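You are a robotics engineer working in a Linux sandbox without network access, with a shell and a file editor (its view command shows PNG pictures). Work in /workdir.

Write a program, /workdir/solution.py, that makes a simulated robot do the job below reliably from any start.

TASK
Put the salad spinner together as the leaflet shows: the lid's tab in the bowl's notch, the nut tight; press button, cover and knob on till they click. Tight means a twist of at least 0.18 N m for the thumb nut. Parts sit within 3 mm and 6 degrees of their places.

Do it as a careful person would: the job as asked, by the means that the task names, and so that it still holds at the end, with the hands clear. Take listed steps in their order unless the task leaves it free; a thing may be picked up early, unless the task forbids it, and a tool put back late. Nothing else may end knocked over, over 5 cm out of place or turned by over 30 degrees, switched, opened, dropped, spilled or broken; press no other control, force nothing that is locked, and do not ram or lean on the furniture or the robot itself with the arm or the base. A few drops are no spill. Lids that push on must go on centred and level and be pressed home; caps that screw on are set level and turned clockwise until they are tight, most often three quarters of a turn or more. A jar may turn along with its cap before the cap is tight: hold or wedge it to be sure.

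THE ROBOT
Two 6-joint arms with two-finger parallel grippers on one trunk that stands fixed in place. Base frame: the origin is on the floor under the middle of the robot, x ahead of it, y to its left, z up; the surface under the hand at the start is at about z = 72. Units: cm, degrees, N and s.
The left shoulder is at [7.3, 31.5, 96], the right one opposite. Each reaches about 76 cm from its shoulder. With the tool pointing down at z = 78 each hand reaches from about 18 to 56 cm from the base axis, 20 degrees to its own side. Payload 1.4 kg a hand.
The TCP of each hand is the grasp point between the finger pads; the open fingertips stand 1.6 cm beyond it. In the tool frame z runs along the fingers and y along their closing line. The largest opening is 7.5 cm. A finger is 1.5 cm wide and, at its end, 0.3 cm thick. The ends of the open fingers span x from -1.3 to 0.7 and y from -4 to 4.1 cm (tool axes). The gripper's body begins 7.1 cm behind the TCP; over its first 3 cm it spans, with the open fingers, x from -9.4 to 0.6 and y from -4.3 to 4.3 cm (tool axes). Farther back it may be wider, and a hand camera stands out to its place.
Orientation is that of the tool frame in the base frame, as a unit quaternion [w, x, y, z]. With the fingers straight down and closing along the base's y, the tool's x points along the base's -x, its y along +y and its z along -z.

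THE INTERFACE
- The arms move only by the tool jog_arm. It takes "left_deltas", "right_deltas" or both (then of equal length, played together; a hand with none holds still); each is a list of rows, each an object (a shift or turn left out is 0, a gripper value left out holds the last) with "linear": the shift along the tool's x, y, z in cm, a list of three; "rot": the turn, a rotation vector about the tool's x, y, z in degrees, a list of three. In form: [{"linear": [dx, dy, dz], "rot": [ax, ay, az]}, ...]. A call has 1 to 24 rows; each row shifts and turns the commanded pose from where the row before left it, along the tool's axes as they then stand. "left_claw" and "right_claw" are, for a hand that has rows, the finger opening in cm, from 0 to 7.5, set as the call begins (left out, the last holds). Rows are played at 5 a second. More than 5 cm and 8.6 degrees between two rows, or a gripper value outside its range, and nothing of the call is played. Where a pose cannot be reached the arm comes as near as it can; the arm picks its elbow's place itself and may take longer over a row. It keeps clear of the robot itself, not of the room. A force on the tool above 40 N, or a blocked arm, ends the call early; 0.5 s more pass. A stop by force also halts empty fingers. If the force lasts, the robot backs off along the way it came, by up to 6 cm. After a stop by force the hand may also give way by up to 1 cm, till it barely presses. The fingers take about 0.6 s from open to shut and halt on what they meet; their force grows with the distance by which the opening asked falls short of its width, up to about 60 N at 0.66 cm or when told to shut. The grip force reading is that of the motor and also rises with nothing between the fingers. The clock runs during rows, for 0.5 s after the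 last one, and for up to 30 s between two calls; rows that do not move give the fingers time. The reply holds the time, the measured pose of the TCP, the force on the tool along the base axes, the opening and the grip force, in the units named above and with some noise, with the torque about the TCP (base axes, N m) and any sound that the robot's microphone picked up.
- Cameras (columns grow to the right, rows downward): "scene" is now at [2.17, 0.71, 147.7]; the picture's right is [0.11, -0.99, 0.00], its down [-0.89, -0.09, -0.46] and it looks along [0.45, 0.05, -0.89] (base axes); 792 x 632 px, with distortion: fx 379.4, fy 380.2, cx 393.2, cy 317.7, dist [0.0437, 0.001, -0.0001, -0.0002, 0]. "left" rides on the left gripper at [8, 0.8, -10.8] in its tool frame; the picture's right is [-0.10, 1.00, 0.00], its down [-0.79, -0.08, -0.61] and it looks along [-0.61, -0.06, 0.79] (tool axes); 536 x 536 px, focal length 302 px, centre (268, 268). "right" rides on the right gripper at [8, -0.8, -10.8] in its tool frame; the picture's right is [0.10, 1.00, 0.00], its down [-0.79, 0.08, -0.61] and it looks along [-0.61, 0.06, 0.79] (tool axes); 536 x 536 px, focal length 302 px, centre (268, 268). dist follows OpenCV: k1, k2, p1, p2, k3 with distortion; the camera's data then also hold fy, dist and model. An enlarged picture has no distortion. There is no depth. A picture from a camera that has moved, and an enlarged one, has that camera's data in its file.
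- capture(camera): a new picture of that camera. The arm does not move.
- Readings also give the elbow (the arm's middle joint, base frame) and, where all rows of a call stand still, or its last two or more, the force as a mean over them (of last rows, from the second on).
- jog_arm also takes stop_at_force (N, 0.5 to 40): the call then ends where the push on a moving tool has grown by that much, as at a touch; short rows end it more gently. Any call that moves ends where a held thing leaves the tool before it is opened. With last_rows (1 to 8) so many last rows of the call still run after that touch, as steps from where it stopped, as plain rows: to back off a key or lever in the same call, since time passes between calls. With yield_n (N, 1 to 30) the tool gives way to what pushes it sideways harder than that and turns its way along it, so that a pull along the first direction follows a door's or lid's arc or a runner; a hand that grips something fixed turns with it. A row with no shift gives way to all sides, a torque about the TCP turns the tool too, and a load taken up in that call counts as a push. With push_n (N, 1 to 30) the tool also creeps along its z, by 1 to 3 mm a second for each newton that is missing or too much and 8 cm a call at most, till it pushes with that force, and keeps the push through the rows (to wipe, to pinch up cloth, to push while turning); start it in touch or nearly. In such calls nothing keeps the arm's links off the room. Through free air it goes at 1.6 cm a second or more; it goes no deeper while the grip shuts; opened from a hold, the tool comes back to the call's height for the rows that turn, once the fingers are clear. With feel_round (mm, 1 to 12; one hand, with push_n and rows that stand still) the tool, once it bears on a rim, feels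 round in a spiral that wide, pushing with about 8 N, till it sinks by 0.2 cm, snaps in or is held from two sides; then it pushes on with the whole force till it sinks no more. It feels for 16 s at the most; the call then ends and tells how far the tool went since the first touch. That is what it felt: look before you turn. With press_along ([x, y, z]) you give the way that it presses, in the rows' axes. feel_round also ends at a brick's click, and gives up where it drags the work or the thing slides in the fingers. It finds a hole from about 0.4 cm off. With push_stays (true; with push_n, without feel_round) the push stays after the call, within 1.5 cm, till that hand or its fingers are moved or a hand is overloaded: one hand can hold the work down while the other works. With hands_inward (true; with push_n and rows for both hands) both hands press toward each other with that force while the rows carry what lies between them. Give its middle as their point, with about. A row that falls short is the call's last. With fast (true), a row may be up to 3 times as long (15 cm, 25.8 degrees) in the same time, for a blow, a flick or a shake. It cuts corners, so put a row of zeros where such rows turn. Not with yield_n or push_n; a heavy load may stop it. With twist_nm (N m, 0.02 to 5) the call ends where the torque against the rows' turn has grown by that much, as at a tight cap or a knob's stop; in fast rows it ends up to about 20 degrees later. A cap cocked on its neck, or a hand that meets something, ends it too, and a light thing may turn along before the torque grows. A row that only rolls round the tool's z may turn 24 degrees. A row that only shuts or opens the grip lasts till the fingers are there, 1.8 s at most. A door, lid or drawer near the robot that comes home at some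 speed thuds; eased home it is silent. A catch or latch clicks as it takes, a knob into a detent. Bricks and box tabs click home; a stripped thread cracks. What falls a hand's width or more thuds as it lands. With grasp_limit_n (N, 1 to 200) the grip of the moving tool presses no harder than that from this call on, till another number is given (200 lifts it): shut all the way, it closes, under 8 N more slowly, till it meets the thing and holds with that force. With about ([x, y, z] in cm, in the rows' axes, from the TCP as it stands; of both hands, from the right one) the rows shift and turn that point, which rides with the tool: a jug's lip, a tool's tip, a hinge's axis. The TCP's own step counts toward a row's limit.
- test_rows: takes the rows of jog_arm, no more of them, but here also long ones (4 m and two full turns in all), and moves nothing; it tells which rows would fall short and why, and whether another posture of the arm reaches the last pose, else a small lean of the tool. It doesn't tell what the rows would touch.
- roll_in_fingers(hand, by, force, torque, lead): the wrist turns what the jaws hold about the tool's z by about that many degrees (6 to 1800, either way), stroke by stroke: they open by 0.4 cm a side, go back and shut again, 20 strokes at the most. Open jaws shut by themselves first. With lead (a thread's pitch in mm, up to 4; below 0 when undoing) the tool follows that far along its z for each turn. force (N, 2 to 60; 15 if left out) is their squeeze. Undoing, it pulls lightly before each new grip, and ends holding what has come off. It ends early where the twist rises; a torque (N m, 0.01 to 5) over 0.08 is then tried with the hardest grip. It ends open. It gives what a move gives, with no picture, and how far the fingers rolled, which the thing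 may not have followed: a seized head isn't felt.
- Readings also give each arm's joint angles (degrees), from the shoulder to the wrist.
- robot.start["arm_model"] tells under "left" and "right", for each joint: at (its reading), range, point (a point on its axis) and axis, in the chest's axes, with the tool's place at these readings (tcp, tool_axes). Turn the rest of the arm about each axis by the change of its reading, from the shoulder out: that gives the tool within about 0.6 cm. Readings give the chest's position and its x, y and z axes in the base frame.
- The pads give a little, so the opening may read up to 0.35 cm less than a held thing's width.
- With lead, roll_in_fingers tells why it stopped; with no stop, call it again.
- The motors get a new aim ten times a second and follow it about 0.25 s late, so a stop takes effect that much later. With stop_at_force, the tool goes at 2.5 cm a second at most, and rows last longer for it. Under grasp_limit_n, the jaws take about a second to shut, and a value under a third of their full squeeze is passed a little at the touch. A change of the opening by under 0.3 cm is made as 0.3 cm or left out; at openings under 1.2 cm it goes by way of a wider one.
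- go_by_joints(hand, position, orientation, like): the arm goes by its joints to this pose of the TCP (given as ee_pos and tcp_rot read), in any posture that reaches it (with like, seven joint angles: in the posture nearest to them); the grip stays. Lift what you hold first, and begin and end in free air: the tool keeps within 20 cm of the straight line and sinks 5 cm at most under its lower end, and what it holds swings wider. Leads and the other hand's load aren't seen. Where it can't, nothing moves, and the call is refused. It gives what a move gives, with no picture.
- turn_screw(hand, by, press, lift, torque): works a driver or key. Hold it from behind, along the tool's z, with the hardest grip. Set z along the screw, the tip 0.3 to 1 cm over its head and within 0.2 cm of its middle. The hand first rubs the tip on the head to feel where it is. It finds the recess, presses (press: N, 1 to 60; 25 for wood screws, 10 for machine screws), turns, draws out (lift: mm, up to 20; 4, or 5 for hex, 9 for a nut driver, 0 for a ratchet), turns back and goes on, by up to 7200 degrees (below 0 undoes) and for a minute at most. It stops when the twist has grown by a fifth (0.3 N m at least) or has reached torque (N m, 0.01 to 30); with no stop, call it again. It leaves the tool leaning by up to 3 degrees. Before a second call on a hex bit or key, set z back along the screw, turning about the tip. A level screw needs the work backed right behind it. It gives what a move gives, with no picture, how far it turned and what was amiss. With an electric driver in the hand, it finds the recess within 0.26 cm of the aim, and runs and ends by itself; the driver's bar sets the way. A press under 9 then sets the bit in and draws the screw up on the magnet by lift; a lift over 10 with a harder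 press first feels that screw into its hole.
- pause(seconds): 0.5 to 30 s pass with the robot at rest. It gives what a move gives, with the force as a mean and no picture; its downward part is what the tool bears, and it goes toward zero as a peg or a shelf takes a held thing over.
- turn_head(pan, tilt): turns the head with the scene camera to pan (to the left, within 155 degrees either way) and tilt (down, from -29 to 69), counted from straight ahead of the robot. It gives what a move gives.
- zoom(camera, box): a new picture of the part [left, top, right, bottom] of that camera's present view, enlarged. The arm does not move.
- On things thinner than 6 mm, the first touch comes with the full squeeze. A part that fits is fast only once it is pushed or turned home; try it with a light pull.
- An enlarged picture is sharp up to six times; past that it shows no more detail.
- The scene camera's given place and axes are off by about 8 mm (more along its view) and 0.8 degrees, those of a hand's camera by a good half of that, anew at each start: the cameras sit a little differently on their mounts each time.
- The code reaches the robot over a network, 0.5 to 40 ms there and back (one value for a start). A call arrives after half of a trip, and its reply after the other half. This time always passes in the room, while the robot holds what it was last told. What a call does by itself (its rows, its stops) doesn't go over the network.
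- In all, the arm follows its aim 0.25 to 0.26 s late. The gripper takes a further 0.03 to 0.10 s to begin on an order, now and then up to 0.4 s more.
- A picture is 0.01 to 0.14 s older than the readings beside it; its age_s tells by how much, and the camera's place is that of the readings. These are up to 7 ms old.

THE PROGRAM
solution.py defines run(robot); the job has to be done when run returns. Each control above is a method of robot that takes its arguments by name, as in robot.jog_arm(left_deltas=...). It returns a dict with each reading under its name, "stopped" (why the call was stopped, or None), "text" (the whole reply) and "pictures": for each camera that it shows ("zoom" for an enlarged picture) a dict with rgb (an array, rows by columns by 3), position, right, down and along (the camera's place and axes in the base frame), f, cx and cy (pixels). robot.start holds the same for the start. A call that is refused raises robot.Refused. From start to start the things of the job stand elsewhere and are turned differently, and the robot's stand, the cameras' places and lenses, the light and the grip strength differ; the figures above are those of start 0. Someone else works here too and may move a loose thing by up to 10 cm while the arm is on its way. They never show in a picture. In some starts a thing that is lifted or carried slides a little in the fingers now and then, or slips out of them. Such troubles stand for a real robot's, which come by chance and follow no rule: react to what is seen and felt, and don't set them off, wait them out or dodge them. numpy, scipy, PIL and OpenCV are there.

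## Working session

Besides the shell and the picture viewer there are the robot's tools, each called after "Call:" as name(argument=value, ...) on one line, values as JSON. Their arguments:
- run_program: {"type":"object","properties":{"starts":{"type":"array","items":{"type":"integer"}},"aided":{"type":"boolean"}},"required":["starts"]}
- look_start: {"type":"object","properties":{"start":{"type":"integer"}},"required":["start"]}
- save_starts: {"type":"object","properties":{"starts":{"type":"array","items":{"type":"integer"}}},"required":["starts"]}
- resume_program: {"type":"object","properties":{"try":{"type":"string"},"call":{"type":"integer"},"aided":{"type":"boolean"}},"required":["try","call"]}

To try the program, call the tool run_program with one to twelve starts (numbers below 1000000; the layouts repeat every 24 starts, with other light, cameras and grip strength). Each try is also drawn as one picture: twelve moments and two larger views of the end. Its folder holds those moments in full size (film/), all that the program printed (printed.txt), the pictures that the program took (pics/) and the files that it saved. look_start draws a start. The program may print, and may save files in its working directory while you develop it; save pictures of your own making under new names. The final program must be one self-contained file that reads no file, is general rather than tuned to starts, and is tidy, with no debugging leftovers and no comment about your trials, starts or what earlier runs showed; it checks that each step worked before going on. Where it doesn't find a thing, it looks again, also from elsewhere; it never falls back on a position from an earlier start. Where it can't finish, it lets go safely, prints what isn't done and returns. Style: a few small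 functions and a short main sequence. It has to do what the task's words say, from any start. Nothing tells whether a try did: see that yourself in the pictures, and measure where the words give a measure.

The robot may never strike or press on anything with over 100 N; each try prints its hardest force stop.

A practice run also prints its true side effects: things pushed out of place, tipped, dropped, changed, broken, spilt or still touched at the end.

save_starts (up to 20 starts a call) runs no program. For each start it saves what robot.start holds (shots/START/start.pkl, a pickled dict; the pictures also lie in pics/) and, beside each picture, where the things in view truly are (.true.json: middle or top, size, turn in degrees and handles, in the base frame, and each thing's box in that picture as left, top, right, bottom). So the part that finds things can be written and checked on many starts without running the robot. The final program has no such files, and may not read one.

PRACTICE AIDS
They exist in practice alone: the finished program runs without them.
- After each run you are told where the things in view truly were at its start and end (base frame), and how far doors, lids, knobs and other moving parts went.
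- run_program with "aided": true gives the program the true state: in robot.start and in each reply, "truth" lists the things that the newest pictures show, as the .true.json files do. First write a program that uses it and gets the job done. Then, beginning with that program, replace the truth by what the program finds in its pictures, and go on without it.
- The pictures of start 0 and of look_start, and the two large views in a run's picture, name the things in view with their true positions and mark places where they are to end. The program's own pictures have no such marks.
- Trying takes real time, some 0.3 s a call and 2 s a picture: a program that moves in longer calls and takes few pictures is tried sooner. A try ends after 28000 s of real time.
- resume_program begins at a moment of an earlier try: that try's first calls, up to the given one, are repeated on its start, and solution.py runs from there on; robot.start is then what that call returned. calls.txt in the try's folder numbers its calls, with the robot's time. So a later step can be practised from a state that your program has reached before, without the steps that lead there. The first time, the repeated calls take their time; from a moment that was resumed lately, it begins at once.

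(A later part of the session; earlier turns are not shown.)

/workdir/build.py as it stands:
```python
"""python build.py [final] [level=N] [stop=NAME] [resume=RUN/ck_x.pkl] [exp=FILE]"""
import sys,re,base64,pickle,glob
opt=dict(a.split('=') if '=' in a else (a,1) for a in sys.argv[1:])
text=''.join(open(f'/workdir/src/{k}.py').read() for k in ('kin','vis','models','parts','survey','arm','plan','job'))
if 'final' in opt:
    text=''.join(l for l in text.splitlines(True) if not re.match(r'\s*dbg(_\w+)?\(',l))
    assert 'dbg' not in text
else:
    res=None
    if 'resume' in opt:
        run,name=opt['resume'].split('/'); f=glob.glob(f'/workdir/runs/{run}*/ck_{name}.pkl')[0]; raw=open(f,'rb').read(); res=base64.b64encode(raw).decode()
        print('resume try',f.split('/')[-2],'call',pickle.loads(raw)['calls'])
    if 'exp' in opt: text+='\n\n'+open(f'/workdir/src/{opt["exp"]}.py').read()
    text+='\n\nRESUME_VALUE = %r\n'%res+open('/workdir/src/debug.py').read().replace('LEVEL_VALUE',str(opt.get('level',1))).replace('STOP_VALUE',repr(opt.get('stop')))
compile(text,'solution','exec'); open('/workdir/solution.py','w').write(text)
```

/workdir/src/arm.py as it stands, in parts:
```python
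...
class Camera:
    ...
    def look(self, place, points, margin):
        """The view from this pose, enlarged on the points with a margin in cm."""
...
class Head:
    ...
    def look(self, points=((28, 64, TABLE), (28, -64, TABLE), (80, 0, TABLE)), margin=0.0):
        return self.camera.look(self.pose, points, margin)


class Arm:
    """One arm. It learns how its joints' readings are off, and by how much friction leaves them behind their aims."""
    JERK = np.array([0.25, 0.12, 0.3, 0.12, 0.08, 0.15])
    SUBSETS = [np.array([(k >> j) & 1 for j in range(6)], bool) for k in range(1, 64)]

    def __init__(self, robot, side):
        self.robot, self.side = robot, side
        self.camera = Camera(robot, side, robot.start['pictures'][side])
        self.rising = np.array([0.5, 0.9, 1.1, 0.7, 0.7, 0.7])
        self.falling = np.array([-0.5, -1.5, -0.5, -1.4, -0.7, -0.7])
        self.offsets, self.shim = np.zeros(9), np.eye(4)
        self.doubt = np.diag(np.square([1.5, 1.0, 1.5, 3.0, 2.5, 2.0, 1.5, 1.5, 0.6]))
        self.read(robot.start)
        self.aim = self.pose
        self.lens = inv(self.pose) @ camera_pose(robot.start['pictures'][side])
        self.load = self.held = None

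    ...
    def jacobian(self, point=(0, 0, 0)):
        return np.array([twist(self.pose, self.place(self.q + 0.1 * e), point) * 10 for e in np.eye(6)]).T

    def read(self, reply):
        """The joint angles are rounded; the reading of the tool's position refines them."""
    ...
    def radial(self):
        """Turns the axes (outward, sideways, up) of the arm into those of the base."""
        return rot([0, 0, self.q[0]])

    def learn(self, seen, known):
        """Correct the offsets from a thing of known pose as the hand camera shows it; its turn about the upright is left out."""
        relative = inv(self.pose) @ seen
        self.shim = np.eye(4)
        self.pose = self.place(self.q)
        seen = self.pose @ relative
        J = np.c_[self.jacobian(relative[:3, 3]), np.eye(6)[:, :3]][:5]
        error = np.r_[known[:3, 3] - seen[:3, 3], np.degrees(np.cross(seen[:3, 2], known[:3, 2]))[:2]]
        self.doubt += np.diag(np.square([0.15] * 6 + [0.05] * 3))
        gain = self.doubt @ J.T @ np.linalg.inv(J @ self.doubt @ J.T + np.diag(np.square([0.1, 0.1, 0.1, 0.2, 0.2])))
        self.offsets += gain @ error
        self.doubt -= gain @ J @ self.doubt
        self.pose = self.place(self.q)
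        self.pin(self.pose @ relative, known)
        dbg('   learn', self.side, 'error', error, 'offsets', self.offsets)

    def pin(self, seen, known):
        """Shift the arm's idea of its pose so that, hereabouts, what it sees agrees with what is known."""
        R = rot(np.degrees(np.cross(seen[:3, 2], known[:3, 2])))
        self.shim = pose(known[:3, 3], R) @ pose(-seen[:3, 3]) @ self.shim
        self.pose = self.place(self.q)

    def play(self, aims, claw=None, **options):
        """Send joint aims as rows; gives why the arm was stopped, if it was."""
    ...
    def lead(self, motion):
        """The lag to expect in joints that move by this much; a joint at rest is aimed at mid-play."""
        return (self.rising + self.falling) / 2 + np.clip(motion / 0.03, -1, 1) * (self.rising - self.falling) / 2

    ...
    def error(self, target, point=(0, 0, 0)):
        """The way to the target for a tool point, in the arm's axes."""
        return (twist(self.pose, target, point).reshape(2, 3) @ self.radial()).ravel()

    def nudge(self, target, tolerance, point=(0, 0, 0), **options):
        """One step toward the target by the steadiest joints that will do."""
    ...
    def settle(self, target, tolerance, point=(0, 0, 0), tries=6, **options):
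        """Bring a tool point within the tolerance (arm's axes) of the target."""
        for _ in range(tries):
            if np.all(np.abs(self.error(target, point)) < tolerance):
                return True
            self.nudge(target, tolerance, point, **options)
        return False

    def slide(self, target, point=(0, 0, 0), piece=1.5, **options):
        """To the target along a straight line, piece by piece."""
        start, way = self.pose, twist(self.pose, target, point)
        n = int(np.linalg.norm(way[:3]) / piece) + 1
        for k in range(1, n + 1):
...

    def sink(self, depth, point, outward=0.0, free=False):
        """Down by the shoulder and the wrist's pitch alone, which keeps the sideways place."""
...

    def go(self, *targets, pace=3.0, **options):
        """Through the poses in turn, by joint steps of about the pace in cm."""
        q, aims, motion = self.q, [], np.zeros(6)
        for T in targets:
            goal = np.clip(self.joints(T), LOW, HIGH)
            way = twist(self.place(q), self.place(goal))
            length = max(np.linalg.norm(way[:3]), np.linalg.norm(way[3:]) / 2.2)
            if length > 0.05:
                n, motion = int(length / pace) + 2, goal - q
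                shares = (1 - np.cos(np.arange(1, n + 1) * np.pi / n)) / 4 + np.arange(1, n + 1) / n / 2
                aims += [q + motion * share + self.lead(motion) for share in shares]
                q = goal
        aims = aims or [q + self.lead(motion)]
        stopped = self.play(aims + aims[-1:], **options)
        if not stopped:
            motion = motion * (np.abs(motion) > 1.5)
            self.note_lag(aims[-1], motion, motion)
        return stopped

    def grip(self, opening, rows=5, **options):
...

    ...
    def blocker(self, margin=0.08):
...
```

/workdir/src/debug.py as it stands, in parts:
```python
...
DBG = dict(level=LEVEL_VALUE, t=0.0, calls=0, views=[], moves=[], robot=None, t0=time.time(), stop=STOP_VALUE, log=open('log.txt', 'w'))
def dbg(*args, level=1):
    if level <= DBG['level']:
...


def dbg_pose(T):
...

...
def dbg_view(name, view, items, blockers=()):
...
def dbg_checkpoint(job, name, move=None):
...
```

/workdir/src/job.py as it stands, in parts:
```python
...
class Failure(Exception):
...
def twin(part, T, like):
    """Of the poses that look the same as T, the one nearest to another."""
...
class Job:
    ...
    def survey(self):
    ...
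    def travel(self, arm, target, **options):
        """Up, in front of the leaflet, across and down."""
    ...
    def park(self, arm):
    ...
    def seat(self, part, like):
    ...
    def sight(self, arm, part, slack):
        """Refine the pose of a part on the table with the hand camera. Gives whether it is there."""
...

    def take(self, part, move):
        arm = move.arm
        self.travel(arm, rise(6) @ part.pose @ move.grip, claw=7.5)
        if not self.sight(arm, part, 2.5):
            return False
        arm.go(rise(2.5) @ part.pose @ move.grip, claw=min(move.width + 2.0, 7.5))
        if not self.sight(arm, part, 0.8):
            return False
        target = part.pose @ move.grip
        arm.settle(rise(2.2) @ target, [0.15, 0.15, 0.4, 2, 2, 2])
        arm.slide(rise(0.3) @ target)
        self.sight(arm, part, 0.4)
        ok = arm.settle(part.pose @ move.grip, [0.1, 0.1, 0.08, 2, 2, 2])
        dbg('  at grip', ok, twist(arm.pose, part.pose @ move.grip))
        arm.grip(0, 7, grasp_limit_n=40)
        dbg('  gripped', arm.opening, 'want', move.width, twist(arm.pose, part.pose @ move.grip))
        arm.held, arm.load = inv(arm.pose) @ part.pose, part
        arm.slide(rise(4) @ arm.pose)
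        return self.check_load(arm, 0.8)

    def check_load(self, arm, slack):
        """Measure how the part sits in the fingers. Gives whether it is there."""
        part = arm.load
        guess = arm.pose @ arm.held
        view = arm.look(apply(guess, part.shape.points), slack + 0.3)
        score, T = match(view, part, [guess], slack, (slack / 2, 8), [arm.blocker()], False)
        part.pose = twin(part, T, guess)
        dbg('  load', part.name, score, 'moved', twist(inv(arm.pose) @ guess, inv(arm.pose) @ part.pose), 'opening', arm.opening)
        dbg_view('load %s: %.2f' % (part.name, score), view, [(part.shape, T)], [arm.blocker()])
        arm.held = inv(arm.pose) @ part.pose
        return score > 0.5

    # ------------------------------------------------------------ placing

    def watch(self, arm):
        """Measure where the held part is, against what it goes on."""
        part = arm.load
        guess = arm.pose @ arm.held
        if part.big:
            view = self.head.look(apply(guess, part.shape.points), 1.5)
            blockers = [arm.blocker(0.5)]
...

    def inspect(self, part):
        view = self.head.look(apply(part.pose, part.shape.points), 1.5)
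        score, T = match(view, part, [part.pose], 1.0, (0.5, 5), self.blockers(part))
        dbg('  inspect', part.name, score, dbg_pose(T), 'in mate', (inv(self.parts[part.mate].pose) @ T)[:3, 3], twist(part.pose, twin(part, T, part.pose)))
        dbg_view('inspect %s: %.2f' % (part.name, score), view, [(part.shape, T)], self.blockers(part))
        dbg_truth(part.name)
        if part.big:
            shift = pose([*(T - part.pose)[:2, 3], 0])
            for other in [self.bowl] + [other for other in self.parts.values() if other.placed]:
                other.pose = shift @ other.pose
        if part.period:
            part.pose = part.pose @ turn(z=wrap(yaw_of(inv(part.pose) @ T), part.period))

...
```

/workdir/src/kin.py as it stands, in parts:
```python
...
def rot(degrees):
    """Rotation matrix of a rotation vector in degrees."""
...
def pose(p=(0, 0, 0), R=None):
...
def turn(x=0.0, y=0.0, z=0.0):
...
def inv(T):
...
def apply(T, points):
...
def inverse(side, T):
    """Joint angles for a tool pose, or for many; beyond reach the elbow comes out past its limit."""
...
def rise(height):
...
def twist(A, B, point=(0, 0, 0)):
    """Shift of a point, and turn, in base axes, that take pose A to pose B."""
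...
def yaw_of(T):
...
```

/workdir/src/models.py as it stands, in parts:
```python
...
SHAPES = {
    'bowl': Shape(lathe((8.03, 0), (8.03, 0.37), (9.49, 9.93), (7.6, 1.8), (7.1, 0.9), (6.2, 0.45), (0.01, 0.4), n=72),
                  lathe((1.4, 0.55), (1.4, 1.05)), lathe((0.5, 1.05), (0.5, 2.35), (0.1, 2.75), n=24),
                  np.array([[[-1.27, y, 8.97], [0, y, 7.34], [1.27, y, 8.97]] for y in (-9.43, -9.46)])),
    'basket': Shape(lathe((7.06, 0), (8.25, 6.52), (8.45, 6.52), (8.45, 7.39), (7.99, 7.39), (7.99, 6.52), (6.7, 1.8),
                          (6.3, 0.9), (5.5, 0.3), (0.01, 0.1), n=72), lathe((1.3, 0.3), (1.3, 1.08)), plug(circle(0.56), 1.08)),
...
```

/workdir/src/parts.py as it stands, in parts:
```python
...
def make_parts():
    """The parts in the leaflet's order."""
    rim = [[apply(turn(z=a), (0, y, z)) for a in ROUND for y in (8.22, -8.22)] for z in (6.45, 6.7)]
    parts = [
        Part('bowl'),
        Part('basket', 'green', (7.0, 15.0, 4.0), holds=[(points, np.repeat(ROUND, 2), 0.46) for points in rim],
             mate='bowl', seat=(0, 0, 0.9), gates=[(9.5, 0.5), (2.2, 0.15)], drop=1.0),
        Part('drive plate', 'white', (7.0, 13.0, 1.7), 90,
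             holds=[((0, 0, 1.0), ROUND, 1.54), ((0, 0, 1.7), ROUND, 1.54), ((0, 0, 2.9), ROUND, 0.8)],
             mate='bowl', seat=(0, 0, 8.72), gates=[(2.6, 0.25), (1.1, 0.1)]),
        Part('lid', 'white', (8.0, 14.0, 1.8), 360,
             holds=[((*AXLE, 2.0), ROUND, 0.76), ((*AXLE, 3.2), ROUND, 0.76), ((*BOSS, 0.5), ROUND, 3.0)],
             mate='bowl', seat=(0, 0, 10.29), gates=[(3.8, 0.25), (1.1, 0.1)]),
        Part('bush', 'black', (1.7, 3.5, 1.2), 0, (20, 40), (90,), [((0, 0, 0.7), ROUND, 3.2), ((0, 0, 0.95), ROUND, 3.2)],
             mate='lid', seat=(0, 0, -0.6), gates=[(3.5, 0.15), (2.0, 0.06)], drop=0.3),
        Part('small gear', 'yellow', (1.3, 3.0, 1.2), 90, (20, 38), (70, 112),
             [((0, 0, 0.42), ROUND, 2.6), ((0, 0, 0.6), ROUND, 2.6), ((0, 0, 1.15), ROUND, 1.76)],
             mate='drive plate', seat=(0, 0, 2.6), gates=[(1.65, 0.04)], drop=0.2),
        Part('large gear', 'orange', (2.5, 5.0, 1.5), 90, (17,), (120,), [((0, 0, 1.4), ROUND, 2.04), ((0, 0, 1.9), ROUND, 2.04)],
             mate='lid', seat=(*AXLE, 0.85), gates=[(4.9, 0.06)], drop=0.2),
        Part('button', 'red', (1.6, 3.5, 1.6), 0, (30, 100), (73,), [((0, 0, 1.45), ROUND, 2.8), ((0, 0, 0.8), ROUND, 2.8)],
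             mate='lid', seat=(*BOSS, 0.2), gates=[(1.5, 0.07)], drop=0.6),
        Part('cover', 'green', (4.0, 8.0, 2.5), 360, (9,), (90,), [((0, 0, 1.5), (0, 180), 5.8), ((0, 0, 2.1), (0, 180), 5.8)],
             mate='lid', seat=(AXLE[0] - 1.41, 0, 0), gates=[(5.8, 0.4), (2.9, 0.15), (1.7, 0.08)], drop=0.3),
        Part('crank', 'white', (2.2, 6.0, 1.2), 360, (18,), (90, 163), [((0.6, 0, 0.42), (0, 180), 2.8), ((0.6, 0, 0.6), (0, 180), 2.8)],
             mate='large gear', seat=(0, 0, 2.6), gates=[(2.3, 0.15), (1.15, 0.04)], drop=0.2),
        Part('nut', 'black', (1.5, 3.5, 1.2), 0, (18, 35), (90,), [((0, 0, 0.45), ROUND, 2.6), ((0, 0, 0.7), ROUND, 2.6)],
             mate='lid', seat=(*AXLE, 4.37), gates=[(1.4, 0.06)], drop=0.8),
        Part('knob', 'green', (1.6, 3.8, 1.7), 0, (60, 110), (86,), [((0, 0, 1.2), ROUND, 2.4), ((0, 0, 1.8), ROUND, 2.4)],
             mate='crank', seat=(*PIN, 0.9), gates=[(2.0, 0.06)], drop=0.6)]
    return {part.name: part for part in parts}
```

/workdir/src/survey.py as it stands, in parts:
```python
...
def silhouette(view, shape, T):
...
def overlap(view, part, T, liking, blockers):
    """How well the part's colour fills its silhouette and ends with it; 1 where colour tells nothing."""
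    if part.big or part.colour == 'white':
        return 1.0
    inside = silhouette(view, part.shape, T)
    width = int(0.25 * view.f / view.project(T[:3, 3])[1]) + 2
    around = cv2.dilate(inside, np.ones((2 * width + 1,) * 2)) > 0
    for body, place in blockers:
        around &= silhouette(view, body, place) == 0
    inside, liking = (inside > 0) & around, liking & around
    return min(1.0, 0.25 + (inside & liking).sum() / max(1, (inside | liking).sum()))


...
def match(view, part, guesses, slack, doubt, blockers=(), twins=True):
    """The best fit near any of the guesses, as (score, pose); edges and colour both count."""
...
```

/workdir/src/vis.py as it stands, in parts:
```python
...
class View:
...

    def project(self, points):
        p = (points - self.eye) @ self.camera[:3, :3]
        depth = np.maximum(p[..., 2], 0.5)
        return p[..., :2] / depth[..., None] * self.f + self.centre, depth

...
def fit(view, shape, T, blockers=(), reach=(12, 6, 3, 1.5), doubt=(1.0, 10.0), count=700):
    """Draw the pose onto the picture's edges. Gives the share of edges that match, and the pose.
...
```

```bash
cd /workdir
python - <<'E'
s=open('/workdir/src/parts.py').read()
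for a,b in [("gates=[(9.5, 0.5), (2.2, 0.15)], drop=1.0","gates=[(9.0, 0.5), (1.9, 0.15)], drop=1.3"),("gates=[(2.6, 0.25), (1.1, 0.1)]","gates=[(2.3, 0.25), (0.8, 0.12)], drop=0.2"),("gates=[(3.8, 0.25), (1.1, 0.1)]","gates=[(3.0, 0.25), (0.8, 0.12)], drop=0.2"),
 ("gates=[(3.5, 0.15), (2.0, 0.06)], drop=0.3","gates=[(3.05, 0.12), (1.65, 0.1)], drop=0.3"),("gates=[(1.65, 0.04)], drop=0.2","gates=[(1.4, 0.03)], drop=0.3"),("gates=[(4.9, 0.06)]","gates=[(4.63, 0.06), (1.1, 0.1)]"),
 ("gates=[(1.5, 0.07)], drop=0.6","gates=[(1.2, 0.1)], drop=0.4"),("gates=[(5.8, 0.4), (2.9, 0.15), (1.7, 0.08)]","gates=[(5.5, 0.4), (2.6, 0.2), (1.75, 0.07)]"),("gates=[(2.3, 0.15), (1.15, 0.04)]","gates=[(2.05, 0.15), (0.9, 0.03)]"),
 ("gates=[(1.4, 0.06)], drop=0.8","gates=[(1.15, 0.06)], drop=0.8"),("gates=[(2.0, 0.06)]","gates=[(1.7, 0.08)]")]:
    assert a in s,a; s=s.replace(a,b)
open('/workdir/src/parts.py','w').write(s)
s=open('/workdir/src/arm.py').read()
s=s.replace('''        R = rot(np.degrees(np.cross(seen[:3, 2], known[:3, 2])))
        self.shim = pose(known[:3, 3], R) @ pose(-seen[:3, 3]) @ self.shim
''','''        self.shim = known @ inv(seen) @ self.shim
''')
s=s.replace("self.pin(self.pose @ relative, known)","self.pin(self.pose @ relative, known @ turn(z=yaw_of(inv(known) @ self.pose @ relative)))")
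s=s.replace("[-0.5, -1.5, -0.5, -1.4, -0.7, -0.7]","[-0.5, -1.5, -0.3, -1.4, -0.7, -0.7]")
s=s.replace("    def go(self",'''    def push(self, rest, force, point):
        """Aim the joints from their rest angles so far that a tool point bears down with the force."""
        J = self.jacobian(point)[:3] * np.degrees(0.01)
        start, aim = inverse(self.side, self.aim), rest + self.lead(-J[2] * force) * [0, 1, 1, 1, 0, 0] + np.degrees(-J[2] * force / self.STIFFNESS)
        return self.play([start + (aim - start) * share for share in (0.25, 0.5, 0.75, 1, 1, 1)])

    def go(self''')
s=s.replace("    SUBSETS =","    STIFFNESS = np.array([80.0, 80.0, 80.0, 10.0, 10.0, 10.0])\n    SUBSETS =")
open('/workdir/src/arm.py','w').write(s)

s=open('/workdir/src/survey.py').read()
s=s.replace("""    for body, place in blockers:
        around &= silhouette(view, body, place) == 0
""","""    for body, place in blockers:
        if body not in SHAPES.values():
            around &= silhouette(view, body, place) == 0
""")
open('/workdir/src/survey.py','w').write(s)

s=open('/workdir/src/job.py').read()
old=s[s.index("    def take("):s.index("    def inspect(")]
s=s.replace(old,'''    def take(self, part, move):
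        arm = move.arm
        self.travel(arm, rise(6) @ part.pose @ move.grip, claw=7.5)
        if not self.sight(arm, part, 2.5):
            return False
        arm.go(rise(2.5) @ part.pose @ move.grip, claw=min(move.width + 1.8, 7.5))
        if not self.sight(arm, part, 0.8):
            return False
        target = part.pose @ move.grip
        arm.settle(rise(2.0) @ target, [0.2, 0.15, 0.5, 2, 2, 2], tries=3)
        arm.slide(rise(0.3) @ target, piece=2)
        self.sight(arm, part, 0.4)
        ok = arm.settle(part.pose @ move.grip, [0.15, 0.12, 0.1, 2.5, 2.5, 2.5], tries=4)
        dbg('  at grip', ok, arm.error(part.pose @ move.grip))
        arm.grip(0, 7, grasp_limit_n=40)
        dbg('  gripped', arm.opening, 'want', move.width, arm.error(part.pose @ move.grip))
        arm.held, arm.load = inv(arm.pose) @ part.pose, part
        arm.go(rise(4) @ arm.pose)
        return part.big or self.check_load(arm, 0.8)

    def check_load(self, arm, slack):
        """Measure how the part sits in the fingers. Gives whether it is there."""
        part = arm.load
        guess = arm.pose @ arm.held
        view = arm.look(apply(guess, part.shape.points), slack + 0.3)
        score, T = match(view, part, [guess], slack, (slack / 2, 8), [arm.blocker()], False)
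        part.pose = twin(part, T, guess)
        dbg('  load', part.name, score, 'moved', twist(inv(arm.pose) @ guess, inv(arm.pose) @ part.pose), 'opening', arm.opening)
        dbg_view('load %s: %.2f' % (part.name, score), view, [(part.shape, T)], [arm.blocker()])
        arm.held = inv(arm.pose) @ part.pose
        return score > 0.5

    # ------------------------------------------------------------ placing

    def watch_big(self, arm, wide):
        """Measure a big part in the hand with the scene camera."""
        part, guess = arm.load, arm.pose @ arm.held
        view, blockers = self.head.look(apply(guess, part.shape.points), 1.5), [arm.blocker(0.5)]
        if wide:
            score, T = match(view, part, [guess], 2.5, (1.0, 6), blockers, False)
        else:
            score, T = fit(view, part.shape, guess, blockers, (20, 12, 6, 3, 1.8), (0.5, 2))
        T = twin(part, T, guess)
        dbg('  watch', part.name, score, dbg_pose(T), twist(guess, T))
        dbg_view('watch %s: %.2f' % (part.name, score), view, [(part.shape, T)], blockers)
        arm.pin(pose(guess[:3, 3]), pose(T[:3, 3]))
        arm.held = inv(arm.pose) @ T

    def watch_small(self, arm, wide):
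        """Measure the hand against the lid, the part in the hand, and the mate, all in one picture."""
        part, mate = arm.load, self.parts[arm.load.mate]
        part.pose = arm.pose @ arm.held
        view = arm.look(apply(part.pose, part.shape.points), 20 if wide else 3.5)
        score, T = fit(view, self.lid.shape, self.lid.pose, self.blockers(self.lid, arm), (12, 6, 3, 1.5), (0.5, 2) if wide else (0.2, 0.25))
        dbg('  lid', score, twist(self.lid.pose, T))
        view = view.moved(self.lid.pose @ inv(T))
        arm.pin(T, self.lid.pose)
        guess = part.pose = arm.pose @ arm.held
        score, T = fit(view, part.shape, guess, self.blockers(part, arm), (6, 3, 1.5), (0.05, 2))
        dbg('  held', score, twist(guess, twin(part, T, guess)))
        part.pose = twin(part, T, guess)
        arm.held = inv(arm.pose) @ part.pose
        if mate is not self.lid and not wide:
            score, T = fit(view, mate.shape, mate.pose, self.blockers(mate, arm), (6, 3, 1.5), (0.05, 0.05, 0.005, 0.02, 0.02, 5))
            dbg('  mate', score, twist(mate.pose, T))
            mate.pose = T
        dbg_view('held %s: %.2f' % (part.name, score), view, [(part.shape, part.pose)] + self.blockers(part), [arm.blocker()])

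    def watch(self, move, wide=False):
        """Where the held part is from its seat, in the arm's axes."""
        arm = move.arm
        (self.watch_big if arm.load.big else self.watch_small)(arm, wide)
        arm.load.pose = arm.pose @ arm.held
        move.goal = self.seat(arm.load, move.goal)
        return -arm.error(move.goal @ inv(arm.held), arm.held[:3, 3])

    def over(self, move, offset):
        """The tool pose that holds the part at this offset from its seat."""
        return pose(move.arm.radial() @ offset) @ move.goal @ inv(move.arm.held)

    def enter(self, move, height, tolerance):
        """Centre the part just over the height where it meets its mate, and sink it past.

        A touch makes the soft wrist slide outward, so it starts a little inward."""
        arm, point = move.arm, move.arm.held[:3, 3]
        limits = np.array([max(tolerance, 0.1), tolerance, max(tolerance, 0.17), 2.5, 2.5, 1.5 if arm.load.period else 8])
        for aside in (0, 0, 1, -1, 2, -2, 0, 1, -1):
            want = np.array([-0.13, 0.04 * aside, height + 0.3])
            arm.slide(self.over(move, want + [0, 0, 0.2]), point)
            for _ in range(7):
                offset = self.watch(move)
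                dbg('  align', offset - np.r_[want, 0, 0, 0])
                if np.all(np.abs(offset - np.r_[want, 0, 0, 0]) < limits * [1.2, 1.2, 1.2, 1.5, 1.5, 1.3]):
                    break
                arm.nudge(self.over(move, want), limits, point)
            arm.sink(offset[2] - max(height - 0.55, arm.load.drop - 0.1), point, 0.05 - offset[0])
            after = self.watch(move)
            dbg('  PECK', arm.load.name, height, 'from', offset, 'to', after)
            if after[2] < max(height - 0.2, arm.load.drop + 0.15) and np.linalg.norm(after[:2]) < tolerance + 0.3:
                return True
        return False

    def put(self, part, move):
        arm = move.arm
        self.travel(arm, self.over(move, [0, 0, part.gates[0][0] + 1.5]))
        self.watch(move, wide=True)
        for height, tolerance in part.gates:
            if not self.enter(move, height, tolerance):
                raise Failure('the %s would not go on' % part.name)
        point = arm.held[:3, 3]
        for _ in range(4):
            offset = -arm.error(self.over(move, [0, 0, 0]), point)
            if offset[2] < part.drop + 0.1:
                break
            arm.sink(min(offset[2] - part.drop + 0.1, 1.0), point)
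        dbg('  down', self.watch(move))
        dbg_checkpoint(self, 'down ' + part.name, move)
        if part.name in ('button', 'cover', 'knob'):
            self.press(move)
        arm.grip(arm.opening + (0.4 if part.name == 'basket' else 1.0))
        arm.held = arm.load = None
        part.pose, part.placed = move.goal, True
        arm.slide(rise(2.5) @ arm.pose, free=False)
        self.park(arm)

    def press(self, move):
        arm, rest = move.arm, move.arm.q
        for force in (3, 6, 10, 14, 18, 22, 26, 14, 6, 0):
            arm.push(rest, force, arm.held[:3, 3])
            dbg('  press', force, DBG['moves'][-1]['ft_force'], DBG['moves'][-1]['moment'], 'dq', arm.q - rest, self.watch(move))

''')
s=s.replace("score, T = match(view, part, [part.pose], 1.0, (0.5, 5), self.blockers(part))","score, T = match(view, part, [part.pose], 1.0, (0.5, 5), self.blockers(part), part.big)")
open('/workdir/src/job.py','w').write(s)
s=open('/workdir/src/vis.py').read()
s=s.replace('''    def project(self''','''    def moved(self, T):
        self.camera = T @ self.camera
        self.eye = self.camera[:3, 3]
        return self

    def project(self''')
open('/workdir/src/vis.py','w').write(s)
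E
python build.py resume=017/held_small_gear level=2 stop=button
```

```text
resume try 017_start1 call 287
```

Call:
resume_program(try="017_start1", call=287)

```text
start 1: the program ran to its end; ended at 471 s after 113 calls; force stops 0; side effects: none; picture: runs/020_start1/film.png
truly, at the start (base frame, cm): spinner basket middle [55.0, -19.8, 76.5], turned -90.0 degrees; drive plate middle [61.4, -40.7, 75.2], turned 12.0 degrees; spinner lid middle [56.0, 27.3, 76.0], turned -91.0 degrees; bearing bush middle [40.0, 21.3, 73.5], turned 5.0 degrees; small gear middle [39.4, 28.9, 73.6], turned 3.0 degrees; large gear middle [37.4, 36.5, 74.6], turned 102.0 degrees; crank arm middle [38.7, -26.1, 74.1], turned 97.0 degrees; brake button middle [40.1, 47.1, 74.0], turned 83.0 degrees; gear cover middle [35.4, -2.0, 73.6], turned -58.0 degrees; thumb nut middle [36.6, -39.2, 73.5], turned 119.0 degrees; left drying board middle [51.8, 32.4, 72.4], turned -91.0 degrees; spinner bowl middle [55.0, 3.0, 76.9], turned -90.0 degrees; right drying board middle [50.6, -29.8, 72.4], turned -90.0 degrees
truly, at the end (base frame, cm): spinner basket middle [54.9, 2.9, 76.6], turned -51.0 degrees; drive plate middle [55.0, 2.9, 82.1], turned 60.0 degrees; spinner lid middle [54.7, 3.0, 84.4], turned -90.0 degrees; bearing bush middle [54.9, 3.0, 82.3], turned -34.0 degrees; small gear middle [54.9, 2.9, 83.9], turned -35.0 degrees; large gear middle [54.8, -0.5, 84.8], turned 91.0 degrees; crank arm middle [38.7, -26.1, 74.1], turned 97.0 degrees; brake button middle [54.8, 9.0, 83.6], turned 22.0 degrees; gear cover middle [35.4, -2.0, 73.6], turned -58.0 degrees; thumb nut middle [36.6, -39.2, 73.5], turned 119.0 degrees; crank knob middle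 [63.6, 40.3, 74.0], turned -68.0 degrees
stopped early
real time 139 s, cpu 25 s, calls 400
```

```bash
cd /workdir && wc -l src/*.py && ls runs
```

```text
  212 src/arm.py
  120 src/debug.py
   13 src/exp1.py
   32 src/exp2.py
   12 src/exp3.py
   25 src/exp4.py
   16 src/exp5.py
   22 src/exp_base.py
   30 src/exp_ins.py
    0 src/exp_put.py
  336 src/job.py
   99 src/kin.py
   65 src/models.py
   26 src/params.py
   80 src/parts.py
   97 src/plan.py
  114 src/survey.py
  240 src/vis.py
 1539 total
001_start0
004_start1
005_start1
005_start2
006_start1
006_start19
007_start10
008_start10
009_start5
010_start0
010_start1
011_start10
011_start11
011_start12
011_start2
011_start3
011_start4
011_start5
011_start6
011_start7
011_start8
011_start9
012_start13
012_start14
012_start15
012_start16
012_start17
012_start18
012_start19
012_start20
012_start21
012_start22
012_start23
013_start1
014_start1
015_start1
016_start1
017_start1
018_start1
019_start1
020_start1
```

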